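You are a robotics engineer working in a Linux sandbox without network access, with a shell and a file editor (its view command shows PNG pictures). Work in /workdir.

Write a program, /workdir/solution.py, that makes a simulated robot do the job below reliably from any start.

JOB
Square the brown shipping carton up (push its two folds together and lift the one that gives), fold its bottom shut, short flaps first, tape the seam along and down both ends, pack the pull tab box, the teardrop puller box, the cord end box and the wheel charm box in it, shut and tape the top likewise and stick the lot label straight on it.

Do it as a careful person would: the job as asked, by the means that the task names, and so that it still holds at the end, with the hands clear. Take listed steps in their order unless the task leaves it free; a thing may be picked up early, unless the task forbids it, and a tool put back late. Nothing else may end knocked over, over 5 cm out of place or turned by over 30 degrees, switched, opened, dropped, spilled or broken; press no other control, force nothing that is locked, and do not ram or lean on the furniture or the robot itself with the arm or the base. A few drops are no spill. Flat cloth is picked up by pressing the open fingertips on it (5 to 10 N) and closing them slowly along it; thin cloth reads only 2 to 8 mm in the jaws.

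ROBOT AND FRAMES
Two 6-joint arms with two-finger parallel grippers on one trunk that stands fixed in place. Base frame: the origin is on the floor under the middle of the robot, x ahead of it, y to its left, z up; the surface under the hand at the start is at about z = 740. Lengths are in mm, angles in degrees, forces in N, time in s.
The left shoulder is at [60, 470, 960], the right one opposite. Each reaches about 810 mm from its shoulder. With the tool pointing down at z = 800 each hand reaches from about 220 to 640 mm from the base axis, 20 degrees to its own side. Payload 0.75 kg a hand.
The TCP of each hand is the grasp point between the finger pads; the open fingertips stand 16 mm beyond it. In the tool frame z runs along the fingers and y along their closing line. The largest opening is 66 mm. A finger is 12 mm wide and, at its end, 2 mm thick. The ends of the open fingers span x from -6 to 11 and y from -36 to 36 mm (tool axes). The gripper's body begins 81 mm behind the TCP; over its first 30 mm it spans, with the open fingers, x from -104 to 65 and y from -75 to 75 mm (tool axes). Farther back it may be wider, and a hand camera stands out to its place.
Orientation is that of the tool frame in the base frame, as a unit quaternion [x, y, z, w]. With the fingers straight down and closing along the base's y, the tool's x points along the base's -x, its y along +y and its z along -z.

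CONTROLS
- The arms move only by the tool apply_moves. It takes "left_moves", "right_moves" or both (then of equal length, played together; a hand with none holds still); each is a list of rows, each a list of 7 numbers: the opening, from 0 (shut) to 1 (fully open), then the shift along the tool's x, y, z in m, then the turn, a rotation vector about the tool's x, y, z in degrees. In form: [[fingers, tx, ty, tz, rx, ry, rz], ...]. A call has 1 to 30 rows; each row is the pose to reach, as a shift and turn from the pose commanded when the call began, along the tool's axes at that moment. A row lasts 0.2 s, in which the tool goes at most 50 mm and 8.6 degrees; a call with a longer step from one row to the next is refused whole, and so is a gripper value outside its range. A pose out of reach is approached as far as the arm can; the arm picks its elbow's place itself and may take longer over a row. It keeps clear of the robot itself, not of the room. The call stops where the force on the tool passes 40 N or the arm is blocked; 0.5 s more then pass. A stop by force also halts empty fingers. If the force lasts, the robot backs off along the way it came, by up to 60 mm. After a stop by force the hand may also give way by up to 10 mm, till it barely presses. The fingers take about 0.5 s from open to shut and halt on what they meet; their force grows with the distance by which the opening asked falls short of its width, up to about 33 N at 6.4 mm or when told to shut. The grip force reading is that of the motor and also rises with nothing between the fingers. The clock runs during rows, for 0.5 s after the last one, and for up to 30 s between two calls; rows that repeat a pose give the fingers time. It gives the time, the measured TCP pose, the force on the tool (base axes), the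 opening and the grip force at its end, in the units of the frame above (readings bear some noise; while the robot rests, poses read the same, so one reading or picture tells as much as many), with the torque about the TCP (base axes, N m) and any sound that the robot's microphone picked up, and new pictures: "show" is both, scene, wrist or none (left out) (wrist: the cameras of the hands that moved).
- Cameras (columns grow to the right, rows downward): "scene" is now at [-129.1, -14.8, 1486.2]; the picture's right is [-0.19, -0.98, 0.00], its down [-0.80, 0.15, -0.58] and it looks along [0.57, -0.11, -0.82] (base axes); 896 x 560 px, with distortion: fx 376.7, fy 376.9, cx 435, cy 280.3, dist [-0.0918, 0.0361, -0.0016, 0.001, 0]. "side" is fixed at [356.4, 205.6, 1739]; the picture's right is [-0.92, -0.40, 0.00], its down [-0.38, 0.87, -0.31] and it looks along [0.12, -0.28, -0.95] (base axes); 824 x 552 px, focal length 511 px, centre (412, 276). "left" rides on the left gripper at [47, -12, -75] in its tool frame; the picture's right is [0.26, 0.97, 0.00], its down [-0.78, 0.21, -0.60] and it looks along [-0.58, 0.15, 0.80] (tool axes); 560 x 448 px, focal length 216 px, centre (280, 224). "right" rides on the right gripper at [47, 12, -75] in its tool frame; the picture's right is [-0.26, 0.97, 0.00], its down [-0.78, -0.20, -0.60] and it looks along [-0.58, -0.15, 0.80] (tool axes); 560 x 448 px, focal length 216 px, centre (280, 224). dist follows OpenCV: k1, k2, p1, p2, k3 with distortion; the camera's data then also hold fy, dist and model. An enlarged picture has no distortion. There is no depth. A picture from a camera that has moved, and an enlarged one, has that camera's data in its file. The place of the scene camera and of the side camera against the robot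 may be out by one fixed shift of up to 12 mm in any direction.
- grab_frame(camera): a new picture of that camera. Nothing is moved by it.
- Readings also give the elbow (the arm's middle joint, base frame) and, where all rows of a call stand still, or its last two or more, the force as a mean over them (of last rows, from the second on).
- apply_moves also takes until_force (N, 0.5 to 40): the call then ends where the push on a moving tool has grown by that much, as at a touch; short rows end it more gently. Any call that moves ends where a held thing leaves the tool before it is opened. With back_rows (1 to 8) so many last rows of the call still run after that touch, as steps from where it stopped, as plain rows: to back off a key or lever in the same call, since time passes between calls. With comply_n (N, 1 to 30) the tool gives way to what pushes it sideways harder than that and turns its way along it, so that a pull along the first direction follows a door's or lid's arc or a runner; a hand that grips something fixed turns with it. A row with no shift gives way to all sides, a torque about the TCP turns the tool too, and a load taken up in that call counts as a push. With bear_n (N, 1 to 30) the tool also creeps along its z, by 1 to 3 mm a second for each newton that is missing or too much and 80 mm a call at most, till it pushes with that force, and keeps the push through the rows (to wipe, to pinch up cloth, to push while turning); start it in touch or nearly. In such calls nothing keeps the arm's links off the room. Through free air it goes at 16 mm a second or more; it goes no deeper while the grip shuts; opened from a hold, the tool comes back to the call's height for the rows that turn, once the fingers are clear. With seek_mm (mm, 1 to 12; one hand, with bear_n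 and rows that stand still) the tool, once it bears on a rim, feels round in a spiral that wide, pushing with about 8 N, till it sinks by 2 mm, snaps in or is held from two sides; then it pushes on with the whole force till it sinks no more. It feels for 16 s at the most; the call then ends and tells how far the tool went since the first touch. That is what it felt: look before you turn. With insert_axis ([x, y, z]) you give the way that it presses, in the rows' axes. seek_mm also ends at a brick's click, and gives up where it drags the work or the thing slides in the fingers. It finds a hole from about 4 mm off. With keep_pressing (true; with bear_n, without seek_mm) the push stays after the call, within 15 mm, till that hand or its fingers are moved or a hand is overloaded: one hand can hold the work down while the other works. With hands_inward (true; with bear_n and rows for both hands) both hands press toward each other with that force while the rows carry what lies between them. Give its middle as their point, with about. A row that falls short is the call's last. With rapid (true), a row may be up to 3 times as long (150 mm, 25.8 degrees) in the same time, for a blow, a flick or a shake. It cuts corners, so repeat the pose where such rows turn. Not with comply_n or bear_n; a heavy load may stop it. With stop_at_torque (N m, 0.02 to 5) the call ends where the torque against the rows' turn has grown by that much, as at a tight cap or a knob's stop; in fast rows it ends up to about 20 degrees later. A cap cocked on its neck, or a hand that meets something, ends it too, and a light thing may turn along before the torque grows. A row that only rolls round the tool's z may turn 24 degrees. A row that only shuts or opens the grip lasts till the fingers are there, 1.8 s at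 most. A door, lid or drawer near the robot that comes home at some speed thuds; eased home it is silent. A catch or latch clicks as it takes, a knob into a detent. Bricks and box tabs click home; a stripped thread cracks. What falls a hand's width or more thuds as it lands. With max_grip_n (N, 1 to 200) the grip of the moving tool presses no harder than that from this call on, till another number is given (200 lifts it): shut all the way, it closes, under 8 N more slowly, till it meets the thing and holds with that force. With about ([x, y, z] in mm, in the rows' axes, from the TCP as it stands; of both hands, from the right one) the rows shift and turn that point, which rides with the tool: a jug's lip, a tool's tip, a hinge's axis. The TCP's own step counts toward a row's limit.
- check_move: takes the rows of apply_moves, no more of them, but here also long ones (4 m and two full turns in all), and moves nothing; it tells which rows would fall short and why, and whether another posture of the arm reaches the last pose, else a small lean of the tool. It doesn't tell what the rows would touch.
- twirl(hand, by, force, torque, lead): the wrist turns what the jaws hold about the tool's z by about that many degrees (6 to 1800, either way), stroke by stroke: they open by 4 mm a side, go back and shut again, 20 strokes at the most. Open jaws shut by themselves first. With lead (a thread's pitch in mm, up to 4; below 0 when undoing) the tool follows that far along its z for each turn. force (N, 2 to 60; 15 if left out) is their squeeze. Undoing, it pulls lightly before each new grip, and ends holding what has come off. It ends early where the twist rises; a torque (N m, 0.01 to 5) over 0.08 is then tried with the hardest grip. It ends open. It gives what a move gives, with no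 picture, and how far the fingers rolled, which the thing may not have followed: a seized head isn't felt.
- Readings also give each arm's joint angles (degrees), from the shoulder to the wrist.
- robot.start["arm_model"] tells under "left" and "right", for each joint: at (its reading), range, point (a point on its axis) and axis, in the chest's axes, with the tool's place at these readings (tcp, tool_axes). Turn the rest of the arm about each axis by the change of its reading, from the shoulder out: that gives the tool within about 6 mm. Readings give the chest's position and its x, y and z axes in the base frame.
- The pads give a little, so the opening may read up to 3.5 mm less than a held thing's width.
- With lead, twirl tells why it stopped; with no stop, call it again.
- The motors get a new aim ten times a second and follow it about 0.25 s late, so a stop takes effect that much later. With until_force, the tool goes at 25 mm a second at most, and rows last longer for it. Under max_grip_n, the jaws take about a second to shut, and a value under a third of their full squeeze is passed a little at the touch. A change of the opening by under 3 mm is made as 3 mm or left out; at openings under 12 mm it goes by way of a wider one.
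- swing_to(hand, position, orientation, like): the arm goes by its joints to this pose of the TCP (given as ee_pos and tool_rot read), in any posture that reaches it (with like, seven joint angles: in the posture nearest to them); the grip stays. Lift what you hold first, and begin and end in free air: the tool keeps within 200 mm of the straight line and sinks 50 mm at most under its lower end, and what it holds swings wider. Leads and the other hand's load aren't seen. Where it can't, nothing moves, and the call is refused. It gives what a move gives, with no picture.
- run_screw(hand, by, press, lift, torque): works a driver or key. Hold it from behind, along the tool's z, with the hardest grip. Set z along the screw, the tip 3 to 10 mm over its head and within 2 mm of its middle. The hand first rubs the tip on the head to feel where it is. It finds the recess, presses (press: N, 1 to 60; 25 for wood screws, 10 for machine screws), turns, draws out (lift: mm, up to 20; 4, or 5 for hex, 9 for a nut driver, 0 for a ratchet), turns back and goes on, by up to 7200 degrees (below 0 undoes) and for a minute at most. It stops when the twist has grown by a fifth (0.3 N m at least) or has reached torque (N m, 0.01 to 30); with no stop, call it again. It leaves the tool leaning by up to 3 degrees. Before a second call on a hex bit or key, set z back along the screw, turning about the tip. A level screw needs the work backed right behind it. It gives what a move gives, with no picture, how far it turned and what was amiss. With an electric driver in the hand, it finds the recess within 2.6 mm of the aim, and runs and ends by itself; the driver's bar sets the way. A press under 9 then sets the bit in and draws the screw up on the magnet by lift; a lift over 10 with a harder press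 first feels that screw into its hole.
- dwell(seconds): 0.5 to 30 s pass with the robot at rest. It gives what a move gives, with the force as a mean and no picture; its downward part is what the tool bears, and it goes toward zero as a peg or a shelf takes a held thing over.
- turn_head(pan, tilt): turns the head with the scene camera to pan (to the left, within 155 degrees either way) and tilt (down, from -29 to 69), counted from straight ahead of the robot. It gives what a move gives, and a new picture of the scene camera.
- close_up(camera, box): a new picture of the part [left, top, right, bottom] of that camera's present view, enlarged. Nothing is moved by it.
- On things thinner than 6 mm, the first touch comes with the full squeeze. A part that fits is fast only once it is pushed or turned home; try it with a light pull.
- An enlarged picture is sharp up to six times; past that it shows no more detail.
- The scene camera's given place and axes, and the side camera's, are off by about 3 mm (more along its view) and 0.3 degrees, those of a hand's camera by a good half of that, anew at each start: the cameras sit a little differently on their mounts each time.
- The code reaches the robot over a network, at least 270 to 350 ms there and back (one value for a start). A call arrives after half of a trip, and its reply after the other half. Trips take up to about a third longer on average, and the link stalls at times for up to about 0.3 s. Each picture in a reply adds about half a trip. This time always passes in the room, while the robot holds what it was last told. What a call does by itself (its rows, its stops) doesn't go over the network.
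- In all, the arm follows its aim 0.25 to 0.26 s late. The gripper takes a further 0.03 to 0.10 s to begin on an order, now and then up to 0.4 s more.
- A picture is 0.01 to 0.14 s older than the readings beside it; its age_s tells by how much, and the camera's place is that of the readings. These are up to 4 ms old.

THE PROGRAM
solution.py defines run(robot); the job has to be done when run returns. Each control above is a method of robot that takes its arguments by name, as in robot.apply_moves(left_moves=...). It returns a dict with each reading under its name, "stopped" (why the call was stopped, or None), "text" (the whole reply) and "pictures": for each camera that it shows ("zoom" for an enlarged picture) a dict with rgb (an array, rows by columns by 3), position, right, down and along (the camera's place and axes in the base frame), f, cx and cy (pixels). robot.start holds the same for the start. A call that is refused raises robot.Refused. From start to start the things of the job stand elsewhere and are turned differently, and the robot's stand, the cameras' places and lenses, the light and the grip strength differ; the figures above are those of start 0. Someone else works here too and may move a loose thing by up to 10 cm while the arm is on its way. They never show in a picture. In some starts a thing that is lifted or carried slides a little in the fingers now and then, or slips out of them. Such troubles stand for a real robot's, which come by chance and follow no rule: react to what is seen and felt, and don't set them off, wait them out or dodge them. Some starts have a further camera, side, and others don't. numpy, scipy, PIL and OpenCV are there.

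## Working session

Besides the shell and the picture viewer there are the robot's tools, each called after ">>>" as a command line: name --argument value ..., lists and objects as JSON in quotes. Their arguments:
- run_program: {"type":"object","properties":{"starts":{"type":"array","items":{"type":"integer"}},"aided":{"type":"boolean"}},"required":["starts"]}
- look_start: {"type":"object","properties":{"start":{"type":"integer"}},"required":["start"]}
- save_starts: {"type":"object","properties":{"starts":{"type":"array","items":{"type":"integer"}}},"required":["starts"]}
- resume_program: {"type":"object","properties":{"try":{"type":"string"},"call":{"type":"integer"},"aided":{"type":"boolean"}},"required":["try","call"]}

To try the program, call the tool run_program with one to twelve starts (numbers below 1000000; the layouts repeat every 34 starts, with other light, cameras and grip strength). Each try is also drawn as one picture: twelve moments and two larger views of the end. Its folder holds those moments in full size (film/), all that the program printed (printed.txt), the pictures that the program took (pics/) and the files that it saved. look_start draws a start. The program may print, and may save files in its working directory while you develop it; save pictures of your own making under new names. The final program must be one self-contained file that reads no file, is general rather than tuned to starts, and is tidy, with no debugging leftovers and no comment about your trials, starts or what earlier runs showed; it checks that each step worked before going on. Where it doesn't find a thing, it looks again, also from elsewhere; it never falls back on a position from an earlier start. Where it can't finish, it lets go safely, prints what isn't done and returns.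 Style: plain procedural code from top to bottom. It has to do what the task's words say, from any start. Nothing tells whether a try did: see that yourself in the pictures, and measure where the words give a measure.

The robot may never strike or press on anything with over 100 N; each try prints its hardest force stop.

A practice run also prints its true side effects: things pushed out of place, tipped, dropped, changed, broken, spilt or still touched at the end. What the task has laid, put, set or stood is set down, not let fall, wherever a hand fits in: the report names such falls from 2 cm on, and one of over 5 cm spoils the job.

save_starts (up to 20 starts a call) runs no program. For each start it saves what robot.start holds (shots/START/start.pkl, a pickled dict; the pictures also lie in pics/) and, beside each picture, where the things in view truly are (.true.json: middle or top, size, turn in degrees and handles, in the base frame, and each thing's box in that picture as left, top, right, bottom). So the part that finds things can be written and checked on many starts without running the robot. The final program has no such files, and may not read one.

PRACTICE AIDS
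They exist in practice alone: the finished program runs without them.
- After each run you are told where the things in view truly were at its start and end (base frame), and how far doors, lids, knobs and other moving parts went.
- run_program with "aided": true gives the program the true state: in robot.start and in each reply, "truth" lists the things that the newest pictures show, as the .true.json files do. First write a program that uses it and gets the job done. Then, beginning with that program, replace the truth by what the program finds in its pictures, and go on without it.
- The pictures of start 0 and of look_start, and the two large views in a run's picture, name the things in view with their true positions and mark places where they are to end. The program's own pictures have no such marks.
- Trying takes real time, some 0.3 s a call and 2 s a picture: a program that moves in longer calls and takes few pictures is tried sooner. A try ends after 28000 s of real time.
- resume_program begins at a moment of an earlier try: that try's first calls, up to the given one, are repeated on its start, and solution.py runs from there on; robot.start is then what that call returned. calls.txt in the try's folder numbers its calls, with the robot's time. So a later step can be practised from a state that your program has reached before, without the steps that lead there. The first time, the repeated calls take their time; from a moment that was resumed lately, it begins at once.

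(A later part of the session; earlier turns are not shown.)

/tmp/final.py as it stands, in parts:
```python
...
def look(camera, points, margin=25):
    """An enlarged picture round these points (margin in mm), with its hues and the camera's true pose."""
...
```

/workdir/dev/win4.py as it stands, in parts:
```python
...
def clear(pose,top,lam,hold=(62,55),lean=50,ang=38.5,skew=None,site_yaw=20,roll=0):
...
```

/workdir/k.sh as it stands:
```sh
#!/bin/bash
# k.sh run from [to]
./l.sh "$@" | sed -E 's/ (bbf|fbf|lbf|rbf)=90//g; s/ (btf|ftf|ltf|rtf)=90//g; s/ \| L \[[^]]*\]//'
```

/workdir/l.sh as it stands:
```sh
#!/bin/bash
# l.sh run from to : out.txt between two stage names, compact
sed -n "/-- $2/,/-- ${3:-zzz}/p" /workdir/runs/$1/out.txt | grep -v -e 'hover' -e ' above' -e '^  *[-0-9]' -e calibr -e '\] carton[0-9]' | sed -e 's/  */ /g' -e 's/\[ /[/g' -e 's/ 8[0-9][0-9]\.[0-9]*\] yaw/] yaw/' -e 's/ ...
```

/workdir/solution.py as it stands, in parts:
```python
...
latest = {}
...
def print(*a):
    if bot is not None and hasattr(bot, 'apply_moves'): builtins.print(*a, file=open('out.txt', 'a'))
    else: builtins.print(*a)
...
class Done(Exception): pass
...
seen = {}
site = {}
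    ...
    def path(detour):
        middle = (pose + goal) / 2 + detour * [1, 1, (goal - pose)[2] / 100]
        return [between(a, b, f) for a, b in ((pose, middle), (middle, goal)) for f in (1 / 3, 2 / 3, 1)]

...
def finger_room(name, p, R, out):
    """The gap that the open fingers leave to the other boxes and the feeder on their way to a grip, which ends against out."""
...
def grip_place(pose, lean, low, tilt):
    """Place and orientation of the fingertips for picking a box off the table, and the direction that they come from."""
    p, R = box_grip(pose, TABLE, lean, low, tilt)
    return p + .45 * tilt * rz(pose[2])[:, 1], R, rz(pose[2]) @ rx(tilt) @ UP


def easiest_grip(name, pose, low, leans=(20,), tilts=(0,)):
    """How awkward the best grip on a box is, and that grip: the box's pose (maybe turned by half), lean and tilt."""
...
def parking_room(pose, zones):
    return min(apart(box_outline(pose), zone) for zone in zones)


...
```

```bash
cd /workdir && CUT=170 ./k.sh 102_start78 park square | head -50; echo ......; CUT=170 ./k.sh 102_start78 flip | head -60; ls runs/102_start78 | head -80 | tr '\n' ' '
```

```text
[84] -- park
[103] last look teard 0.9
[109] lifted teard in hand [16.5 -0.7 -15.5] w 51.8
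[125] parked teard [4. 3. 0.]
[143] last look wheel 0.3
[150] lifted wheel in hand [9.7 -0.5 -16.7] w 51.8
[170] parked wheel [5. 2. -1.]
[190] last look pull None
[200] last look pull None
[212] last look pull None
[219] lifted pull in hand [8.2 2.4 -14.5] w 51.8
[235] parked pull [8. -1. 0.]
[265] slid cord [-4.5 2.2 0.5]
[280] last look cord 0.9
[286] lifted cord in hand [13.6 -0.7 -7.9] w 53.9
[306] parked cord [4. -4. 0.]
[319] -- square
......
[1053] -- flip
clasped t=1067 d [-3.6 6.7] yaw 1.3 tilt 1 R [-3.6 5. 6.1] 
lifted t=1072 d [-1.9 9.4 926.8] yaw 1.7 tilt 1 R [-3.5 6.9 4.3] 
rolled t=1081 d [-2.5 5.7] yaw 1.5 tilt 3 R [-2.1 8. 4. ] 
down t=1086 d [-1.3 4.9] yaw 1.4 tilt 2 R [-1.8 8.2 2.4] 
[1098] seam 0.9
[1104] -- packp
[1117] last look pull 1.2
[1124] lifted pull in hand [13.6 -4.9 2.3] tilt 40 w 53.4
[1143] parked pull [1. -4. 2.]
[1146] search pull tab box
 !! limit left [614. 278.1 980.9] [12.6 55. 18.4 19.9 101.3 -72.6]
 !! limit left [592.2 286.6 1000. ] [12.5 55.1 14.4 20. 110.8 -67.6]
Trying again, as the pull tab box was not found.
[1184] search pull tab box
Trying again, as the pull tab box was not found.
[1209] search pull tab box
TROUBLE Trouble('the pull tab box was not found') ['run:2241', 'attempt:2270', 'attempt:1695', 'pack_box:1537', 'park_box:1994', 'find:872']
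Stopped, as the pull tab box was not found. Not done: pack the boxes, shut its top, tape its top, stick the label on.
calls.txt carton01.pkl carton01.png carton02.pkl carton02.png carton03.pkl carton03.png carton04.pkl carton04.png carton05.pkl carton05.png carton06.pkl carton06.png carton07.pkl carton07.png carton08.pkl carton08.png carton09.pkl carton09.png carton10.pkl carton10.png carton11.pkl carton11.png carton12.pkl carton12.png carton13.pkl carton13.png carton14.pkl carton14.png carton15.pkl carton15.png carton16.pkl carton16.png carton17.pkl carton17.png carton18.pkl carton18.png carton20.pkl carton20.png carton24.pkl carton24.png carton25.pkl carton25.png carton26.pkl carton26.png carton28.pkl carton28.png carton32.pkl carton32.png carton33.pkl carton33.png carton34.pkl carton34.png carton35.pkl carton35.png end909l1044.pkl end909r1044.pkl film film.png gun19.pkl gun19.png gun21.pkl gun21.png gun22.pkl gun22.png gun23.pkl gun23.png gun27.pkl gun27.png gun29.pkl gun29.png gun30.pkl gun30.png gun31.pkl gun31.png log.txt marks.txt out.txt pics printed.txt 
```

```bash
cd /workdir && cat runs/102_start78/printed.txt | cut -c1-400 | head -40; awk '$1>=1098 && $1<=1160' runs/102_start78/log.txt | cut -c1-220; ls runs/102_start78/film; ls runs/102_start78/pics | tail -5; grep -n site runs/102_start78/out.txt
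```

```text
TROUBLE the pull tab box was not found ['attempt:1695', 'pack_box:1537', 'park_box:1994', 'find:872']
1098 turn_over:1498 rest:826 l [240 520 1040] e[0.9 -0.6 1 ] r[0 -1 0] F[2 -0 -3] w65.5 q[-13 -32 119 0 92 -12] | r [240 -520 1040] e[0.1 -0.8 1.3] r[0 0 -0] F[-4 2 -6] w65.7 q[-14 -33 120 0 93 -14]
1107 pack_box:1537 park_box:2010 take_box:1924 hover:886 l [240 520 1040] e[0.9 -0.5 1.7] r[0 -1 0] F[2 0 -1] w65.5 q[-13 -32 119 0 92 -12]
1112 pack_box:1537 park_box:2010 take_box:1924 hover:887 l [474 310 833] e[-0.9 -2.2 0.8] r[-0 -0 -1] F[2 0 4] w65.5 q[12 31 89 24 67 -87]
1116 pack_box:1537 park_box:2010 take_box:1929 l [470 286 790] e[-3.2 -0.2 -0.3] r[0 0 -0] F[1 1 4] w65.5 q[15 35 91 25 61 -87]
1117 pack_box:1537 park_box:2010 take_box:1930 settle:318 l [470 286 790] e[0.4 0.2 -0.9] r[-0 0 1] F[-12 2 2] w65.5 q[15 36 90 25 61 -87]
1121 pack_box:1537 park_box:2010 take_box:1936 l [464 286 754] e[-0.7 -0.8 -1.9] r[-0 0 0] F[2 1 6] w54.9 q[15 39 92 27 56 -89]
1124 pack_box:1537 park_box:2010 take_box:1940 l [464 286 816] e[-0.9 -0.7 -2.5] r[-0 0 -0] F[-1 -0 -11] w53.4 q[15 32 91 25 64 -85]
1130 pack_box:1537 park_box:2011 put_box:1948 l [614 275 814] e[-0.8 3 -2.6] r[0 0 0] F[-22 5 -0] w53.4 q[13 56 46 20 75 -81]
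1131 pack_box:1537 park_box:2011 put_box:1949 settle:318 l [614 275 814] e[-1.3 1.4 -5.1] r[0 0 -0] F[24 -5 -7] w53.4 q[13 56 47 20 74 -82]
1133 pack_box:1537 park_box:2011 put_box:1949 settle:318 l [614 275 814] e[2.2 -2.7 5.9] r[-0 -0 -0] F[6 -0 -6] w53.4 q[13 56 44 20 76 -81]
1134 pack_box:1537 park_box:2011 put_box:1949 settle:318 l [614 275 814] e[0.6 0.3 0.5] r[0 -0 -0] F[23 -5 -6] w53.4 q[13 56 46 20 75 -82]
1137 pack_box:1537 park_box:2011 put_box:1951 l [614 275 768] e[2.4 -0.8 13.3] r[-1 -1 0] F[-6 2 14] w53.2 q[13 58 48 21 70 -83]
1139 pack_box:1537 park_box:2011 put_box:1952 l [614 275 751] e[6 -2.4 20.1] r[-1 -2 0] F[-9 3 17] w53.4 q[13 59 48 22 68 -84]
1141 pack_box:1537 park_box:2011 put_box:1954 l [614 275 814] e[2 1.4 4.1] r[-0 -0 1] F[2 0 -7] w60.3 q[13 55 46 20 74 -81]
1143 pack_box:1537 park_box:2011 put_box:1955 l [614 275 814] e[2.1 1.3 4.8] r[-0 -1 0] F[13 -3 -6] w66.0 q[13 55 46 20 74 -82]
1146 pack_box:1537 park_box:2014 l [614 275 860] e[1.3 0.9 5.2] r[-0 -1 0] F[-0 -1 -5] w66.0 q[13 53 42 20 81 -79]
1149 pack_box:1537 park_box:2015 find:868 sightings:859 rest:825 l [614 275 1000] e[-30.6 7.9 -28 ] r[0 1 -1] F[0 -0 -6] w66.0 q[13 44 37 19 95 -75]
1159 pack_box:1537 park_box:2015 find:868 sightings:859 rest:826 l [240 520 1040] e[2.4 0.7 -1.5] r[0 -0 0] F[5 1 4] w66.0 q[-13 -31 119 -0 92 -13]
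00_0s.png
01_760s.png
02_900s.png
03_937s.png
04_962s.png
05_971s.png
06_987s.png
07_1013s.png
08_1072s.png
09_1102s.png
10_1135s.png
11_1235s.png
760_zoom.png
762_zoom.json
762_zoom.png
766_zoom.json
766_zoom.png
10:[71] site [ 490. -165.   -9.] [ 520.5 -180.8    4.5] 285 439
```

View /workdir/runs/102_start78/film.png

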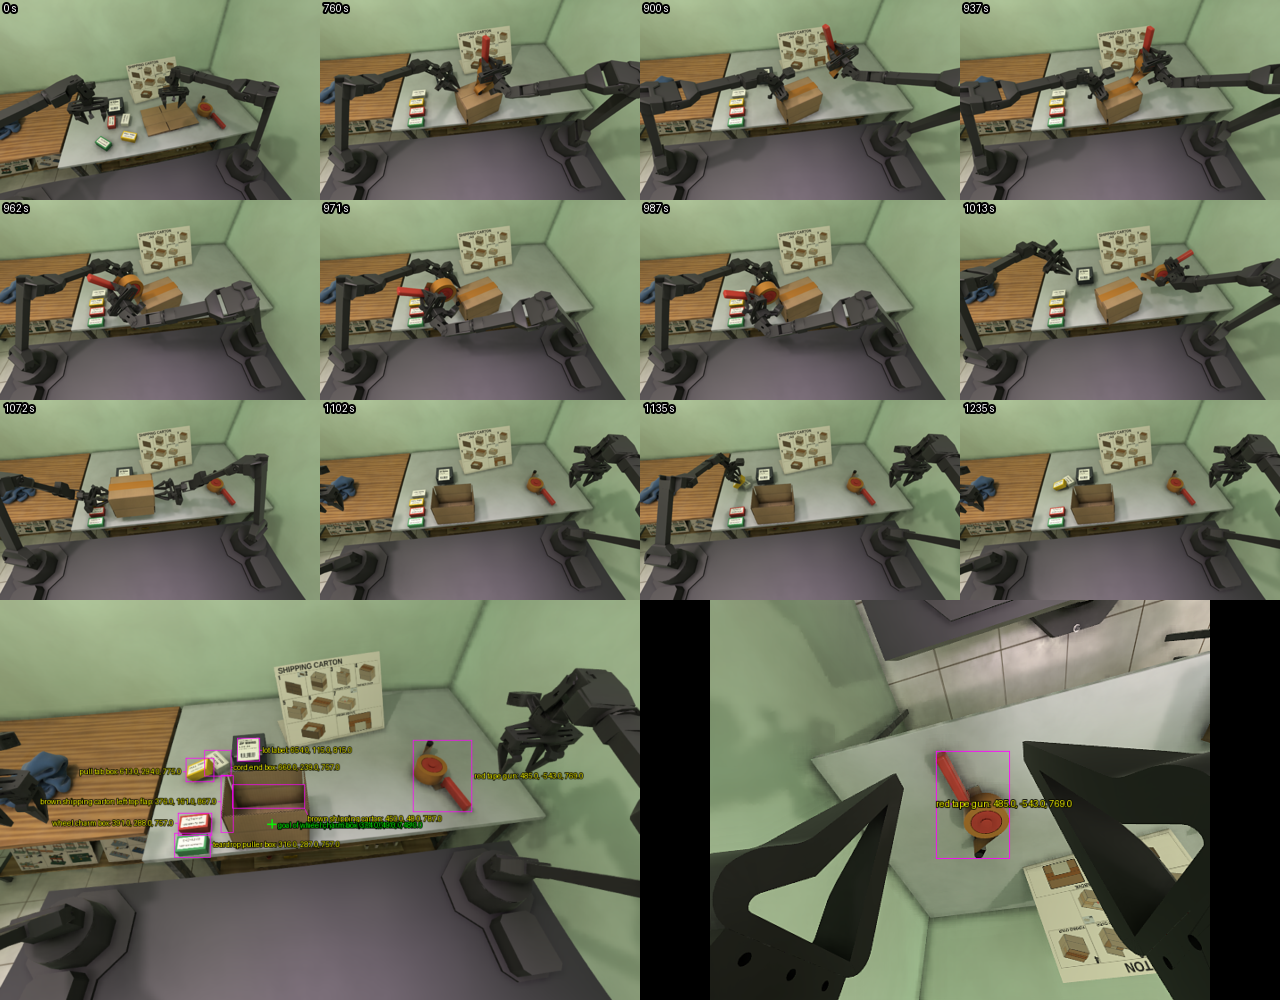

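```bash
cd /workdir && cat > /tmp/st.py <<'E'
import sys,glob,json,pickle,zlib,base64
sys.path.insert(0,'/workdir')
import numpy as np
import solution as S
def load(run,mk):
    d=sorted(glob.glob(f'/workdir/runs/{run}*'),key=len)[0]
    L=[l for l in open(d+'/marks.txt') if l.split()[0]==mk]
    if not L: return None
    st=pickle.loads(zlib.decompress(base64.b64decode(json.loads(L[-1].split(' ',1)[1])['blob'])))
    for k in ('arm','eyes','seen','site','carton','gun'):
        getattr(S,k).clear(); getattr(S,k).update(st[k])
    S.latest['time']=0
    return st
E
cat > /tmp/a.py <<'E'
from st import *
for run in sorted(glob.glob('/workdir/runs/10[02]_*'))+sorted(glob.glob('/workdir/runs/099_*')):
    r=run.split('/')[-1]
    if not load(r,'packp'): continue
    out=[]
    for n in list(S.BOXES):
        if n not in S.seen: continue
        p=S.seen[n]; c,way,lean,tilt=S.easiest_grip(n,p,20)
        room=S.finger_room(n,*S.grip_place(way,20,20,0))
        out.append(f"{p.round()} c{c:.0f} r{room:.0f} w{S.parking_room(p,S.site['work']):.0f}".replace('. ',' ').replace('.]',']'))
        del S.seen[n]
    print(r,' | '.join(out),S.site['left'])
E
cd /tmp && python3 a.py
```

```text
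100_start65 [541 282  90] c55 r10 w15 | [373 285  90] c59 r12 w12 | [460 282  90] c54 r86 w9 | [289 287  90] c84 r200 w14 391
100_start67 [486 286  90] c53 r10 w13 | [404 284  90] c57 r15 w11 | [565 289  89] c50 r98 w38 | [318 324  89] c78 r194 w51 445
100_start68 [464 287  90] c54 r9 w14 | [386 285  90] c58 r9 w12 | [541 286  90] c51 r108 w15 | [309 287  90] c81 r225 w14 442
100_start70 [373 408  90] c69 r16 w135 | [375 290  90] c60 r11 w16 | [457 288  90] c55 r83 w15 | [289 340  90] c82 r184 w67 493
100_start71 [311 407  90] c74 r54 w134 | [313 287  90] c81 r11 w14 | [396 288  90] c58 r45 w15 | [536 249 168] c14 r42 w2 493
100_start72 [376 407  90] c69 r17 w134 | [376 285  90] c59 r12 w12 | [459 287  90] c55 r42 w14 | [292 350  90] c81 r176 w77 493
100_start73 [373 311  90] c62 r12 w38 | [289 294  90] c84 r84 w21 | [458 312  90] c57 r12 w39 | [542 288  90] c55 r87 w17 451
100_start74 [449 283  89] c55 r10 w9 | [290 285  90] c84 r10 w11 | [529 286  89] c52 r73 w13 | [371 286  90] c60 r190 w13 343
100_start75 [451 289  89] c56 r10 w16 | [287 295  90] c84 r10 w22 | [531 286  90] c52 r78 w13 | [367 289  90] c60 r143 w16 442
102_start76 [523 288  90] c52 r10 w15 | [289 292  90] c84 r10 w19 | [445 289  90] c56 r9 w16 | [368 289  90] c60 r153 w16 394
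102_start78 [458 296  90] c627 r1 w23 | [313 283  90] c81 r9 w10 | [533 289  90] c52 r58 w16 | [390 285  90] c58 r142 w11 439
102_start79 [474 286  90] c54 r10 w13 | [314 290  90] c81 r10 w17 | [554 288  90] c55 r73 w28 | [395 284  90] c58 r154 w11 445
102_start80 [403 285  90] c57 r13 w12 | [319 287  90] c80 r50 w14 | [401 403  90] c67 r11 w130 | [318 403  90] c73 r245 w130 493
102_start81 [395 408  90] c68 r10 w135 | [317 288  90] c80 r10 w15 | [315 408  90] c73 r55 w135 | [395 288  90] c58 r139 w15 496
102_start82 [474 287  90] c54 r10 w14 | [312 287  90] c80 r12 w14 | [558 287  90] c55 r77 w32 | [395 292  90] c59 r133 w19 442
102_start83 [373 407  91] c69 r51 w134 | [374 290  90] c60 r13 w17 | [458 288  90] c55 r57 w14 | [596 251  78] c143 r13 w52 493
102_start84 [548 287  90] c55 r10 w23 | [386 285  90] c64 r7 w12 | [468 289  91] c54 r71 w15 | [311 292  90] c80 r214 w19 439
102_start85 [364 287  90] c60 r9 w14 | [287 292  90] c84 r50 w18 | [284 409  90] c79 r10 w136 | [364 407  90] c70 r198 w134 496
102_start86 [531 287  90] c52 r10 w15 | [371 286  90] c59 r10 w13 | [451 290  89] c56 r77 w17 | [288 290  90] c84 r188 w17 391
102_start87 [447 286  90] c55 r8 w13 | [370 287  90] c60 r10 w14 | [531 289  90] c52 r155 w16 | [290 293  90] c84 r190 w20 391
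099_start50 [554 288  90] c51 r10 w27 | [397 287  88] c59 r10 w13 | [475 286  90] c54 r77 w13 | [312 287  90] c81 r216 w14 442
099_start51 [361 290  90] c61 r8 w17 | [285 287  90] c89 r54 w14 | [284 408  90] c79 r9 w135 | [362 407  92] c70 r203 w133 493
099_start53 [454 289  90] c55 r10 w16 | [373 286  90] c59 r12 w13 | [534 287  90] c52 r160 w14 | [289 288  90] c81 r191 w15 391
099_start55 [441 292  90] c56 r10 w18 | [285 290  90] c85 r9 w17 | [519 292  90] c52 r71 w19 | [362 290  90] c60 r181 w17 397
099_start56 [483 288  90] c54 r10 w15 | [312 293  88] c80 r13 w19 | [563 287  90] c54 r81 w37 | [396 286  90] c58 r129 w13 439
099_start57 [457 291  89] c56 r11 w17 | [375 288  90] c60 r14 w15 | [542 288  90] c56 r143 w16 | [289 295  90] c84 r194 w22 394
099_start58 [373 391  92] c68 r10 w118 | [348 275  18] c75 r10 w9 | [291 371  90] c80 r90 w98 | [473 301  53] c59 r45 w21 520
099_start59 [520 288  90] c52 r9 w15 | [288 292  90] c80 r8 w19 | [443 286  90] c56 r10 w12 | [364 290  90] c60 r138 w17 394
099_start60 [565 289  88] c51 r13 w38 | [320 287  90] c80 r10 w14 | [480 282  90] c54 r10 w9 | [401 286  90] c58 r130 w13 445
099_start61 [435 288  90] c56 r12 w14 | [352 291  91] c67 r36 w17 | [351 407  91] c111 r4 w133 | [279 397  90] c91 r214 w123 520
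099_start62 [549 289  90] c51 r8 w23 | [312 288  90] c81 r11 w15 | [473 287  90] c54 r10 w14 | [395 285  90] c58 r171 w12 436
099_start63 [493 290  90] c54 r11 w17 | [411 290  90] c58 r34 w17 | [406 407  90] c67 r10 w133 | [325 389  90] c75 r211 w116 520
```

```bash
cd /workdir && grep -hE "lifted (pull|teard|cord|wheel)" runs/099_*/out.txt runs/10[02]_*/out.txt | wc -l; grep -E "lifted (pull|teard|cord|wheel)" runs/099_*/out.txt runs/10[02]_*/out.txt | awk '$NF>53 || /tilt [0-9]/ || /unseen/' | sed 's/runs\///; s/\/out.txt//' | cut -c1-120; echo; grep -c "last look.*None" runs/099_*/out.txt runs/10[02]_*/out.txt | grep -v ":0" | tr '\n' ' '; echo; grep -E "Trying|TROUBLE" runs/099_*/out.txt runs/10[02]_*/out.txt | sed 's/runs\///; s/\/out.txt//' | cut -c1-130 | uniq -c
```

```text
266
099_start50:[105] lifted wheel in hand [ 13.5   5.4 -12.4] tilt 1 w 51.8
099_start50:[154] lifted teard in hand [ 10.9   5.4 -12.2] tilt 0 w 51.8
099_start50:[223] lifted cord  in hand [  6.    0.5 -12.6] tilt 0 w 51.1
099_start50:[267] lifted pull  in hand [  7.4   2.4 -11.3] tilt 0 w 51.8
099_start50:[847] lifted pull  in hand [16.6  5.5 -4.4] tilt 1 w 51.8
099_start50:[895] lifted teard in hand [14.5  5.3 -4.6] tilt 1 w 51.8
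099_start50:[945] lifted cord  in hand [15.1  5.8 -5.5] tilt 0 w 51.1
099_start50:[994] lifted wheel in hand [17.9 -5.6 -3.3] tilt 0 w 51.8
099_start51:[131] lifted teard in hand [ 15.8   3.  -15.9] tilt 0 w 51.7
099_start51:[179] lifted cord  in hand [  7.1  -1.8 -10.7] tilt 0 w 51.1
099_start51:[231] lifted pull  in hand [ 11.6  -3.7 -13.4] tilt 1 w 51.7
099_start51:[266] lifted wheel in hand [14.7 -3.   3. ] tilt 39 w 53.4
099_start51:[845] lifted pull  in hand [13.3 -5.5 -3.1] tilt 1 w 51.7
099_start51:[894] lifted teard in hand [17.4  4.5 -4.7] tilt 0 w 51.7
099_start51:[966] lifted cord  in hand [16.2  6.4 -3.7] tilt 0 w 51.1
099_start51:[1008] lifted wheel in hand [13.7 -6.  -2.5] tilt 0 w 51.7
099_start53:[100] lifted wheel in hand [ 10.3   2.7 -12.2] tilt 1 w 51.8
099_start53:[170] lifted teard in hand [  7.    2.1 -11.8] tilt 0 w 51.8
099_start53:[208] lifted pull  in hand [ 14.6   2.1 -14.2] tilt 1 w 51.8
099_start53:[332] lifted cord  in hand [12.7 -1.2 -1.3] tilt 0 w 56.4
099_start53:[895] lifted pull  in hand [16.8  1.3 -4.6] tilt 0 w 51.8
099_start53:[942] lifted teard in hand [15.5  1.1 -4.2] tilt 0 w 51.8
099_start53:[1040] lifted cord  in hand [15.4  1.2 -3. ] tilt 0 w 51.1
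099_start53:[1087] lifted wheel in hand [16.2 -0.8 -2.5] tilt 0 w 51.8
099_start55:[105] lifted teard in hand [ 8.8 -4.7 -5.6] tilt 9 w 54.6
099_start55:[150] lifted wheel in hand [ 11.7  -4.9 -15.4] tilt 1 w 51.9
099_start55:[187] lifted pull  in hand [  8.5  -1.  -11.4] tilt 1 w 51.9
099_start55:[255] lifted cord  in hand [12.2 -0.9 -1.6] tilt 1 w 56.6
099_start55:[838] lifted pull  in hand [12.8 -4.5 -0.4] tilt 0 w 51.9
099_start55:[885] lifted teard in hand [19.7  5.5 -6.3] tilt 0 w 51.9
099_start55:[980] lifted cord  in hand [11.8 -4.7 -3.6] tilt 0 w 51.1
099_start55:[1030] lifted wheel in hand [11.8 -4.4 -0.6] tilt 0 w 51.9
099_start56:[131] lifted teard in hand [ 5.2  3.  -5. ] tilt 7 w 54.4
099_start56:[171] lifted wheel in hand [  6.8  -3.5 -10.8] tilt 1 w 51.9
099_start56:[209] lifted pull  in hand [  5.7   2.6 -11. ] tilt 1 w 51.9
099_start56:[248] lifted pull  in hand [  4.7   3.2 -10.5] tilt 0 w 51.9
099_start56:[287] lifted cord  in hand [ 9.3 -0.6 -4.8] tilt 1 w 53.8
099_start56:[913] lifted pull  in hand [10.6  6.1 -3.1] tilt 1 w 51.9
099_start56:[957] lifted teard in hand [14.8 -5.8 -3.4] tilt 1 w 51.9
099_start56:[1078] lifted cord  in hand [17.6  6.5 -5.3] tilt 0 w 51.2
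099_start56:[1127] lifted wheel in hand [11.5  6.3 -3.2] tilt 1 w 51.9
099_start57:[104] lifted wheel in hand [  6.6   0.6 -12.5] tilt 0 w 51.8
099_start57:[151] lifted teard in hand [ 8.2  1.2 -8.5] tilt 1 w 54.5
099_start57:[184] lifted pull  in hand [  8.8   0.6 -12.7] tilt 1 w 51.8
099_start57:[329] lifted cord  in hand [-0.4  1.2 -6.2] tilt 1 w 51.1
099_start57:[1177] lifted pull  in hand [10.5  0.9 -4.2] tilt 0 w 51.8
099_start57:[1225] lifted teard in hand [12.1  1.5 -4.8] tilt 0 w 51.8
099_start57:[1279] lifted cord  in hand [13.   0.6 -3.4] tilt 0 w 51.2
099_start57:[1324] lifted wheel in hand [16.  -0.7 -4.8] tilt 0 w 51.8
099_start58:[153] lifted cord  in hand [ 11.8  -0.3 -11.6] tilt 0 w 51.0
099_start58:[193] lifted pull  in hand [ 13.5   1.4 -14.6] tilt 1 w 51.7
099_start58:[786] lifted pull  in hand [17.7 -0.7 -3.7] tilt 0 w 51.7
099_start58:[832] lifted teard in hand [15.4  1.5 -4.5] tilt 0 w 51.7
099_start58:[917] lifted cord  in hand [15.8  0.9 -4.7] tilt 0 w 51.0
099_start58:[960] lifted wheel in hand [16.4  1.2 -3.4] tilt 0 w 51.7
099_start59:[122] lifted teard in hand [  7.2  -1.6 -11.3] tilt 0 w 51.8
099_start59:[167] lifted wheel in hand [  9.7   2.1 -14.9] tilt 0 w 51.8
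099_start59:[414] lifted cord  in hand [-3.8 -1.2 -4.3] tilt 1 w 51.1
099_start59:[456] lifted pull  in hand [  7.1  -0.6 -12.2] tilt 0 w 51.8
099_start59:[1005] lifted pull  in hand [12.6  1.7 -1.3] tilt 1 w 51.8
099_start59:[1052] lifted teard in hand [16.2 -1.6 -4.4] tilt 1 w 51.8
099_start59:[1100] lifted cord  in hand [ 9.4  2.3 -1.8] tilt 0 w 51.1
099_start59:[1145] lifted wheel in hand [ 8.6  1.5 -2.4] tilt 0 w 51.8
099_start60:[102] lifted teard in hand [ 8.6 -0.6 -4.6] tilt 7 w 54.3
099_start60:[142] lifted wheel in hand [  7.   -3.1 -11.5] tilt 1 w 51.7
099_start60:[206] lifted cord  in hand [ 6.  -1.5 -5.3] tilt 0 w 53.8
099_start60:[247] lifted pull  in hand [  7.    4.1 -12.4] tilt 1 w 51.7
099_start60:[826] lifted pull  in hand [11.9  2.2 -2.2] tilt 0 w 51.7
099_start60:[872] lifted teard in hand [15.8 -2.3 -6.3] tilt 0 w 51.7
099_start60:[943] lifted cord  in hand [10.7  1.7 -2. ] tilt 0 w 51.2
099_start60:[988] lifted wheel in hand [10.5  1.6 -2.1] tilt 0 w 51.7
099_start61:[130] lifted wheel in hand [ 17.   11.3 -16. ] tilt 0 w 51.8
099_start61:[165] lifted teard in hand [ 12.9  12.2 -13.8] tilt 0 w 51.8
099_start61:[232] lifted cord  in hand [ 22.1   4.  -17.1] tilt 0 w 51.2
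099_start61:[269] lifted pull  in hand [ 15.5  -7.8 -15.1] tilt 0 w 51.8
099_start61:[847] lifted pull  in hand [ 19.4 -11.1  -2.3] tilt 1 w 57.4
099_start61:[882] lifted pull  in hand [ 15.6 -13.4  -5.4] tilt 0 w 51.8
099_start61:[928] lifted teard in hand [ 13.8 -12.3  -5. ] tilt 0 w 51.8
099_start61:[1006] lifted cord  in hand [ 15.3 -14.   -4. ] tilt 0 w 51.1
099_start61:[1053] lifted wheel in hand [ 15.1 -13.7  -2.3] tilt 0 w 51.8
099_start62:[105] lifted teard in hand [  2.7   0.4 -10.7] tilt 0 w 51.8
099_start62:[146] lifted wheel in hand [ 3.9  5.5 -9.9] tilt 1 w 51.8
099_start62:[259] lifted cord  in hand [  6.2   6.2 -12.1] tilt 0 w 51.1
099_start62:[301] lifted pull  in hand [  3.4   0.9 -12.8] tilt 1 w 51.8
099_start62:[935] lifted pull  in hand [21.6  4.6 -6.2] tilt 1 w 51.8
099_start62:[984] lifted teard in hand [10.6 -5.2 -2.5] tilt 0 w 51.8
099_start62:[1036] lifted cord  in hand [19.8  5.7 -7.7] tilt 0 w 51.1
099_start62:[1084] lifted wheel in hand [18.7  4.8 -6.6] tilt 0 w 51.8
099_start63:[135] lifted wheel in hand [ 10.2  -1.4 -12.5] tilt 0 w 51.9
099_start63:[172] lifted teard in hand [  9.2   0.6 -12.6] tilt 0 w 51.9
099_start63:[312] lifted cord  in hand [ 10.9  -1.2 -14.1] tilt 0 w 51.0
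099_start63:[357] lifted pull  in hand [ 10.8   0.4 -13.5] tilt 0 w 51.9
099_start63:[988] lifted pull  in hand [13.7 -1.8 -3.1] tilt 1 w 51.9
099_start63:[1036] lifted teard in hand [12.7 -2.1 -3. ] tilt 0 w 51.9
099_start63:[1111] lifted cord  in hand [11.6 -3.2 -3.3] tilt 0 w 51.0
099_start63:[1160] lifted wheel in hand [13.2 -2.1 -2.8] tilt 0 w 51.9
100_start64:[111] lifted teard in hand [ 9.1 -0.2 -6.8] tilt 7 w 54.0
100_start64:[156] lifted wheel in hand [  8.1  -3.8 -12.1] tilt 0 w 51.8
100_start64:[203] lifted pull  in hand [  8.7   2.  -13.8] tilt 0 w 51.8
100_start64:[243] lifted cord  in hand [ 7.1  0.9 -4.7] tilt 0 w 54.0
100_start65:[103] lifted wheel in hand [ 14.2   1.4 -15.4] tilt 1 w 51.7
100_start65:[144] lifted teard in hand [ 12.6  -3.3 -12.6] tilt 0 w 51.7
100_start65:[205] lifted cord  in hand [ 3.7  1.  -4.7] tilt 0 w 54.1
100_start65:[244] lifted pull  in hand [  9.2  -3.  -11.8] tilt 0 w 51.7
100_start65:[796] lifted pull  in hand [11.2 -4.9 -2.3] tilt 0 w 51.7
100_start65:[841] lifted teard in hand [12.8 -4.3 -3.2] tilt 0 w 51.7
100_start65:[886] lifted cord  in hand [13.5 -5.6 -2. ] tilt 0 w 51.2
100_start65:[929] lifted wheel in hand [12.3  5.7 -2.7] tilt 0 w 51.7
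100_start66:[106] lifted wheel in hand [  4.8   2.3 -12.6] tilt 0 w 51.8
100_start66:[148] lifted teard in hand [  7.4   2.3 -14.1] tilt 0 w 51.8
100_start66:[189] lifted pull  in hand [ 13.2   2.2 -15. ] tilt 1 w 51.8
100_start66:[250] lifted cord  in hand [  6.6   4.6 -15.7] tilt 0 w 51.1
100_start67:[111] lifted wheel in hand [  2.4   1.4 -12.2] tilt 0 w 51.8
100_start67:[158] lifted teard in hand [ 6.3 -1.7 -6.5] tilt 8 w 54.4
100_start67:[202] lifted pull  in hand [  6.6   1.3 -12.1] tilt 0 w 51.8
100_start67:[242] lifted cord  in hand [ 9.9 -0.6 -5.4] tilt 0 w 53.7
100_start67:[827] lifted pull  in hand [ 8.8  1.3 -2.7] tilt 0 w 51.8
100_start67:[874] lifted teard in hand [ 9.8  1.3 -2.8] tilt 0 w 51.8
100_start67:[931] lifted cord  in hand [ 5.7  1.8 -3.2] tilt 1 w 51.1
100_start67:[977] lifted wheel in hand [16.5 -2.6 -3.4] tilt 0 w 51.8
100_start68:[136] lifted wheel in hand [ 11.1   2.2 -14.2] tilt 1 w 51.9
100_start68:[178] lifted teard in hand [  9.5   0.9 -11.4] tilt 0 w 51.9
100_start68:[223] lifted teard in hand [  8.4   0.5 -13.1] tilt 0 w 51.9
100_start68:[292] lifted pull  in hand [  9.7   1.6 -13.1] tilt 0 w 51.9
100_start68:[333] lifted cord  in hand [ 0.4  1.4 -7.5] tilt 1 w 51.2
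100_start68:[902] lifted pull  in hand [17.3  1.7 -4.9] tilt 1 w 51.9
100_start68:[953] lifted teard in hand [15.2  2.3 -4.5] tilt 0 w 51.9
100_start68:[1013] lifted cord  in hand [17.1  2.1 -5.9] tilt 0 w 51.2
100_start68:[1063] lifted wheel in hand [14.8 -1.2 -4.8] tilt 0 w 51.9
100_start69:[101] lifted teard in hand [  8.8   0.6 -11.8] tilt 0 w 51.8
100_start69:[162] lifted wheel in hand [ 12.3   2.3 -13.8] tilt 0 w 51.8
100_start69:[206] lifted pull  in hand [  7.3   0.6 -10.2] tilt 1 w 51.8
100_start69:[249] lifted cord  in hand [  9.3   2.7 -12. ] tilt 0 w 51.0
100_start70:[133] lifted wheel in hand [  7.5   2.  -13.3] tilt 0 w 51.9
100_start70:[180] lifted teard in hand [13.1  3.1 -1.8] tilt 5 w 55.8
100_start70:[219] lifted pull  in hand [ 14.3   3.7 -12.7] tilt 0 w 51.9
100_start70:[262] lifted cord  in hand [14.6  3.2 -7.8] tilt 0 w 53.8
100_start70:[891] lifted pull  in hand [14.3  1.9 -4.3] tilt 0 w 51.9
100_start70:[939] lifted teard in hand [14.1  2.7 -3.2] tilt 0 w 51.9
100_start70:[991] lifted cord  in hand [11.5  2.5 -3.1] tilt 0 w 51.1
100_start70:[1042] lifted wheel in hand [18.  -2.6 -5.1] tilt 0 w 51.9
100_start71:[134] lifted teard in hand [ 11.6   1.1 -12.7] tilt 0 w 51.7
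100_start71:[184] lifted pull  in hand [  9.   -0.9 -12.1] tilt 0 w 51.7
100_start71:[225] lifted cord  in hand [14.9 -0.3 -0.5] tilt 0 w 56.2
100_start71:[773] lifted pull  in hand [14.2  0.6 -3.8] tilt 0 w 51.7
100_start71:[819] lifted teard in hand [17.5 -0.9 -4.4] tilt 0 w 51.7
100_start71:[868] lifted cord  in hand [15.2  0.5 -2.5] tilt 0 w 51.3
100_start71:[924] lifted wheel in hand [14.1 -0.  -2.6] tilt 0 w 51.7
100_start72:[133] lifted wheel in hand [  9.1   1.4 -13.2] tilt 0 w 51.8
100_start72:[173] lifted teard in hand [ 9.1  1.9 -6.9] tilt 4 w 53.5
100_start72:[210] lifted pull  in hand [  7.1   0.9 -12.3] tilt 0 w 51.8
100_start72:[256] lifted cord  in hand [  8.3  -0.1 -14.9] tilt 0 w 51.0
100_start72:[839] lifted pull  in hand [14.9  2.2  0.4] tilt 5 w 51.8
100_start72:[887] lifted teard in hand [12.2  2.6 -2.9] tilt 0 w 51.8
100_start72:[937] lifted cord  in hand [13.2  2.  -3.3] tilt 0 w 51.0
100_start72:[986] lifted wheel in hand [15.  -2.4 -4.3] tilt 0 w 51.8
100_start73:[104] lifted teard in hand [ 5.1 -1.2 -9.2] tilt 2 w 54.4
100_start73:[146] lifted pull  in hand [  8.3  -2.4 -13.6] tilt 0 w 51.6
100_start73:[202] lifted cord  in hand [  9.6  -3.4 -13.2] tilt 0 w 51.2
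100_start73:[239] lifted wheel in hand [  6.   -0.2 -10.5] tilt 1 w 51.6
100_start73:[824] lifted pull  in hand [ 7.7 -0.1 -3.1] tilt 0 w 51.6
100_start73:[871] lifted teard in hand [15.8  0.3 -4.2] tilt 0 w 51.6
100_start73:[918] lifted cord  in hand [ 7.4 -0.7 -0.2] tilt 0 w 51.2
100_start73:[964] lifted wheel in hand [ 6.   0.1 -3.2] tilt 0 w 51.6
100_start74:[102] lifted teard in hand [12.  -0.2 -4.5] tilt 11 w 54.6
100_start74:[145] lifted wheel in hand [  9.6  -0.4 -12.8] tilt 1 w 51.7
100_start74:[188] lifted pull  in hand [11.7  1.5 -5.9] tilt 9 w 54.3
100_start74:[223] lifted cord  in hand [ 2.5  0.4 -2.5] tilt 0 w 53.8
100_start74:[770] lifted pull  in hand [12.7  2.3 -4. ] tilt 1 w 51.7
100_start74:[817] lifted teard in hand [15.1 -2.2 -4.5] tilt 0 w 51.7
100_start74:[873] lifted cord  in hand [13.7  2.5 -1.9] tilt 0 w 51.2
100_start74:[918] lifted wheel in hand [11.3  2.8 -2.7] tilt 0 w 51.7
100_start75:[133] lifted teard in hand [  3.9  -0.6 -11.2] tilt 1 w 51.8
100_start75:[175] lifted wheel in hand [ 11.6  -3.3 -13.2] tilt 0 w 51.8
100_start75:[215] lifted pull  in hand [  8.5  -1.9 -11.6] tilt 1 w 51.8
100_start75:[250] lifted cord  in hand [ 10.3  -3.9 -12.4] tilt 0 w 51.1
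100_start75:[993] lifted pull  in hand [11.  -0.6 -0.5] tilt 1 w 51.8
100_start75:[1043] lifted teard in hand [18.9  0.8 -3.7] tilt 0 w 51.8
100_start75:[1092] lifted cord  in hand [ 9.2 -0.7 -4.4] tilt 0 w 51.1
100_start75:[1137] lifted wheel in hand [ 7.5 -0.9 -2.2] tilt 0 w 51.8
102_start76:[105] lifted teard in hand [ 10.2  -0.4 -10.9] tilt 0 w 51.9
102_start76:[146] lifted wheel in hand [  9.6   1.  -13.4] tilt 1 w 51.9
102_start76:[187] lifted cord  in hand [ 13.    1.4 -14.4] tilt 0 w 51.0
102_start76:[230] lifted pull  in hand [  7.2  -0.1 -13.9] tilt 0 w 51.9
102_start76:[840] lifted pull  in hand [17.6  0.1 -4.5] tilt 0 w 51.9
102_start76:[890] lifted teard in hand [15.1 -0.2 -3.9] tilt 0 w 51.9
102_start76:[938] lifted cord  in hand [13.5 -0.6 -3. ] tilt 0 w 51.0
102_start76:[988] lifted wheel in hand [15.  -0.2 -3.7] tilt 1 w 51.9
102_start77:[139] lifted pull  in hand [10.7  0.3 -7.9] tilt 8 w 54.4
102_start77:[200] lifted cord  in hand [  8.8  -0.8 -15.3] tilt 0 w 51.1
102_start78:[109] lifted teard in hand [ 16.5  -0.7 -15.5] tilt 0 w 51.8
102_start78:[150] lifted wheel in hand [  9.7  -0.5 -16.7] tilt 0 w 51.8
102_start78:[219] lifted pull  in hand [  8.2   2.4 -14.5] tilt 0 w 51.8
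102_start78:[286] lifted cord  in hand [13.6 -0.7 -7.9] tilt 0 w 53.9
102_start78:[1124] lifted pull  in hand [13.6 -4.9  2.3] tilt 40 w 53.4
102_start79:[127] lifted teard in hand [  4.   -4.3 -10.8] tilt 0 w 51.8
102_start79:[169] lifted wheel in hand [ 4.8 -6.  -9. ] tilt 2 w 51.8
102_start79:[210] lifted pull  in hand [ 11.2   5.9 -15.5] tilt 1 w 51.8
102_start79:[253] lifted cord  in hand [ 7.7 -4.1 -5.8] tilt 0 w 53.9
102_start79:[845] lifted pull  in hand [10.9  6.3 -2.2] tilt 1 w 51.8
102_start79:[894] lifted teard in hand [18.8 -6.4 -4.6] tilt 0 w 51.8
102_start79:[952] lifted cord  in hand [ 8.8  7.1 -3.4] tilt 0 w 51.1
102_start79:[1002] lifted wheel in hand [12.2  6.4 -1.4] tilt 0 w 51.8
102_start80:[104] lifted teard in hand [ 10.3  -2.9 -12.7] tilt 1 w 51.8
102_start80:[150] lifted wheel in hand [  6.9  -0.7 -11.6] tilt 0 w 51.8
102_start80:[219] lifted pull  in hand [ 11.5  -3.7 -13.8] tilt 0 w 51.8
102_start80:[261] lifted cord  in hand [  6.5  -1.3 -12.1] tilt 0 w 51.1
102_start80:[796] lifted pull  in hand [11.3 -2.5 -3.4] tilt 0 w 51.8
102_start80:[840] lifted teard in hand [19.9  1.5 -5.7] tilt 0 w 51.8
102_start80:[888] lifted cord  in hand [11.3 -2.2 -2.5] tilt 0 w 51.1
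102_start80:[932] lifted wheel in hand [14.  -2.5 -3. ] tilt 0 w 51.8
102_start81:[131] lifted teard in hand [ 15.6  -0.6 -14.3] tilt 0 w 51.9
102_start81:[169] lifted cord  in hand [  8.7  -1.9 -14. ] tilt 0 w 51.0
102_start81:[211] lifted wheel in hand [ 12.5  -2.  -13.7] tilt 1 w 51.9
102_start81:[250] lifted pull  in hand [ 10.6  -2.2 -12. ] tilt 1 w 51.9
102_start81:[792] lifted pull  in hand [11.  -3.3 -2.2] tilt 0 w 51.9
102_start81:[838] lifted teard in hand [20.9  2.  -4.1] tilt 1 w 51.9
102_start81:[884] lifted cord  in hand [ 8.8 -3.9 -0.3] tilt 0 w 51.0
102_start81:[930] lifted wheel in hand [11.7 -1.8 -2.6] tilt 0 w 51.9
102_start82:[106] lifted teard in hand [ 14.8   4.1 -15.2] tilt 0 w 51.8
102_start82:[177] lifted wheel in hand [  9.   -4.  -14.4] tilt 1 w 51.8
102_start82:[221] lifted pull  in hand [  4.   -0.8 -11.7] tilt 0 w 51.8
102_start82:[265] lifted cord  in hand [  7.1   5.  -11.9] tilt 0 w 51.1
102_start82:[844] lifted pull  in hand [15.5  7.1 -5.3] tilt 1 w 51.8
102_start82:[890] lifted teard in hand [16.2 -5.7 -6.8] tilt 0 w 51.8
102_start82:[946] lifted cord  in hand [12.9  6.2 -4.6] tilt 0 w 51.1
102_start82:[992] lifted wheel in hand [13.5  7.  -4.1] tilt 0 w 51.8
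102_start83:[103] lifted teard in hand [ 11.3  -0.8 -13.1] tilt 0 w 51.8
102_start83:[182] lifted pull  in hand [  9.6  -1.7 -11.9] tilt 1 w 51.8
102_start83:[226] lifted cord  in hand [15.8 -0.3 -2.1] tilt 0 w 56.3
102_start83:[857] lifted pull  in hand [13.6  0.  -3.4] tilt 1 w 51.8
102_start83:[904] lifted teard in hand [14.2 -0.3 -0.9] tilt 3 w 51.8
102_start83:[954] lifted cord  in hand [12.3 -0.1 -4.2] tilt 0 w 51.1
102_start83:[1018] lifted wheel in hand [13.3  1.  -6.3] tilt 2 w 51.8
102_start84:[102] lifted wheel in hand [ 13.7   5.  -13.8] tilt 1 w 51.9
102_start84:[149] lifted teard in hand [ 11.8   5.3 -13.2] tilt 0 w 51.9
102_start84:[191] lifted cord  in hand [  4.4   3.2 -13.2] tilt 1 w 51.0
102_start84:[235] lifted pull  in hand [  4.    5.1 -11.9] tilt 0 w 51.9
102_start84:[778] lifted pull  in hand [18.6  5.8 -4.8] tilt 0 w 51.9
102_start84:[828] lifted teard in hand [14.3  6.  -2.8] tilt 0 w 51.9
102_start84:[878] lifted cord  in hand [16.7  6.7 -3.6] tilt 0 w 51.0
102_start84:[926] lifted wheel in hand [12.2 -5.6 -3.1] tilt 0 w 51.9
102_start85:[139] lifted teard in hand [ 13.2   2.3 -13.1] tilt 0 w 51.8
102_start85:[186] lifted cord  in hand [  4.4  -1.9 -13.7] tilt 0 w 51.2
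102_start85:[296] lifted pull  in hand [  8.3  -4.  -14.7] tilt 1 w 51.8
102_start85:[334] lifted wheel in hand [11.6 -4.3 -5.9] tilt 9 w 54.5
102_start85:[908] lifted pull  in hand [ 9.7 -4.1 -3. ] tilt 0 w 51.8
102_start85:[956] lifted teard in hand [16.5  3.7 -4.1] tilt 0 w 51.8
102_start85:[1000] lifted cord  in hand [14.6  4.  -4.5] tilt 0 w 51.0
102_start85:[1052] lifted wheel in hand [12.4 -5.4 -1.6] tilt 0 w 51.8
102_start86:[103] lifted wheel in hand [  8.2  -0.  -10.8] tilt 1 w 51.8
102_start86:[140] lifted teard in hand [  7.8  -4.3 -12.1] tilt 0 w 51.8
102_start86:[181] lifted cord  in hand [  8.9   5.9 -12.7] tilt 0 w 51.2
102_start86:[223] lifted pull  in hand [ 16.7   3.4 -18.4] tilt 1 w 51.8
102_start86:[806] lifted pull  in hand [14.7  5.  -4.3] tilt 1 w 51.8
102_start86:[854] lifted teard in hand [11.8  4.8 -1.2] tilt 0 w 51.8
102_start86:[902] lifted cord  in hand [11.6  3.9 -3.9] tilt 0 w 51.0
102_start86:[951] lifted wheel in hand [15.5 -5.1 -4.7] tilt 0 w 51.8
102_start87:[105] lifted wheel in hand [ 11.1   1.2 -13.3] tilt 0 w 51.8
102_start87:[145] lifted teard in hand [ 11.5   0.6 -12.1] tilt 0 w 51.8
102_start87:[189] lifted pull  in hand [ 11.5   0.2 -13.1] tilt 1 w 51.8
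102_start87:[237] lifted cord  in hand [11.6  0.6 -0.9] tilt 0 w 55.0
102_start87:[850] lifted pull  in hand [15.8 -1.3 -5.7] tilt 1 w 51.8
102_start87:[901] lifted teard in hand [14.9 -1.  -3.6] tilt 0 w 51.8
102_start87:[954] lifted cord  in hand [15.4 -0.5 -3.5] tilt 0 w 51.0
102_start87:[1004] lifted wheel in hand [14.5  0.9 -3.1] tilt 1 w 51.8

runs/099_start50/out.txt:3 runs/099_start51/out.txt:3 runs/099_start53/out.txt:6 runs/099_start55/out.txt:6 runs/099_start56/out.txt:3 runs/099_start57/out.txt:3 runs/099_start58/out.txt:6 runs/099_start59/out.txt:7 runs/099_start60/out.txt:9 runs/099_start61/out.txt:6 runs/099_start62/out.txt:3 runs/099_start63/out.txt:6 runs/102_start78/out.txt:3 runs/102_start85/out.txt:1 
      1 099_start55:Trying again, as stopped in row 12 (left hand): the force on the tool passed its limit at 40 N (the readings are from 
      2 099_start55:Trying again, as a pose was out of reach.
      1 099_start55:TROUBLE Trouble('a pose was out of reach') ['run:2221', 'job:2210', 'attempt:1668', 'tape_up:1394', 'tape_seam:1340', 
      1 099_start56:Trying again, as the pull tab box slipped out of the hand.
      1 099_start56:Trying again, as the label was not gripped.
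      1 099_start57:Trying again, as a pose was out of reach.
      1 099_start57:Trying again, as the tape did not stick on an end wall.
      1 099_start57:Trying again, as the label is not on the carton.
      1 099_start57:Trying again, as the label was not found.
      1 099_start57:TROUBLE Trouble('the label was not found') ['run:2221', 'job:2214', 'attempt:1668', 'label_carton:1614', 'take_label:1
      1 099_start58:Trying again, as the pull tab box slipped out of the hand.
      1 099_start59:Trying again, as the cord end box slipped out of the hand.
      1 099_start61:Trying again, as the pull tab box slipped out of the hand.
      1 099_start63:Trying again, as the tape gun slipped in the hand.
      2 100_start64:Trying again, as the tape did not stick on an end wall.
      1 100_start64:TROUBLE Trouble('the tape did not stick on an end wall') ['run:2230', 'attempt:2266', 'attempt:1691', 'tape_up:1415', 
      1 100_start66:Trying again, as the carton does not look as it should.
      1 100_start66:Trying again, as stopped in row 10 (right hand): the force on the tool passed its limit at 49 N (the readings are from
      1 100_start66:TROUBLE Trouble('stopped in row 9 (right hand): the force on the tool passed its limit at 42 N (the readings are from 
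      1 100_start68:Trying again, as the teardrop puller box slipped out of the hand.
      1 100_start69:Trying again, as stopped in row 7 (right hand): the force on the tool passed its limit at 40 N (the readings are from 
      1 100_start69:Trying again, as stopped in row 5 (left hand): the force on the tool passed its limit at 40 N (the readings are from a
      1 100_start69:TROUBLE Trouble('stopped in row 5 (left hand): the force on the tool passed its limit at 40 N (the readings are from a
      1 100_start75:Trying again, as the tape did not stick on an end wall.
      2 102_start77:Trying again, as the tape gun slipped out of the hand.
      1 102_start77:TROUBLE Trouble('the tape gun slipped out of the hand') ['run:2234', 'attempt:2270', 'attempt:1695', 'tape_up:1415', '
      1 102_start78:Trying again, as an end wall was not felt.
      2 102_start78:Trying again, as the pull tab box was not found.
      1 102_start78:TROUBLE Trouble('the pull tab box was not found') ['run:2241', 'attempt:2270', 'attempt:1695', 'pack_box:1537', 'park_
      1 102_start79:Trying again, as stopped in row 4 (left hand): the force on the tool passed its limit at 47 N (the readings are from a
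      1 102_start83:Trying again, as the pull tab box slipped out of the hand.
      1 102_start83:Trying again, as stopped in row 2 (right hand): the force on the tool passed its limit at 40 N (the readings are from 
      1 102_start83:Trying again, as the tape gun was not found.
      1 102_start83:TROUBLE Trouble('the tape gun was not found') ['run:2250', 'attempt:2270', 'attempt:1695', 'tape_up:1413', 'take_gun:1
      1 102_start85:Trying again, as the pull tab box slipped out of the hand.
      1 102_start86:Trying again, as the label was not gripped.
```

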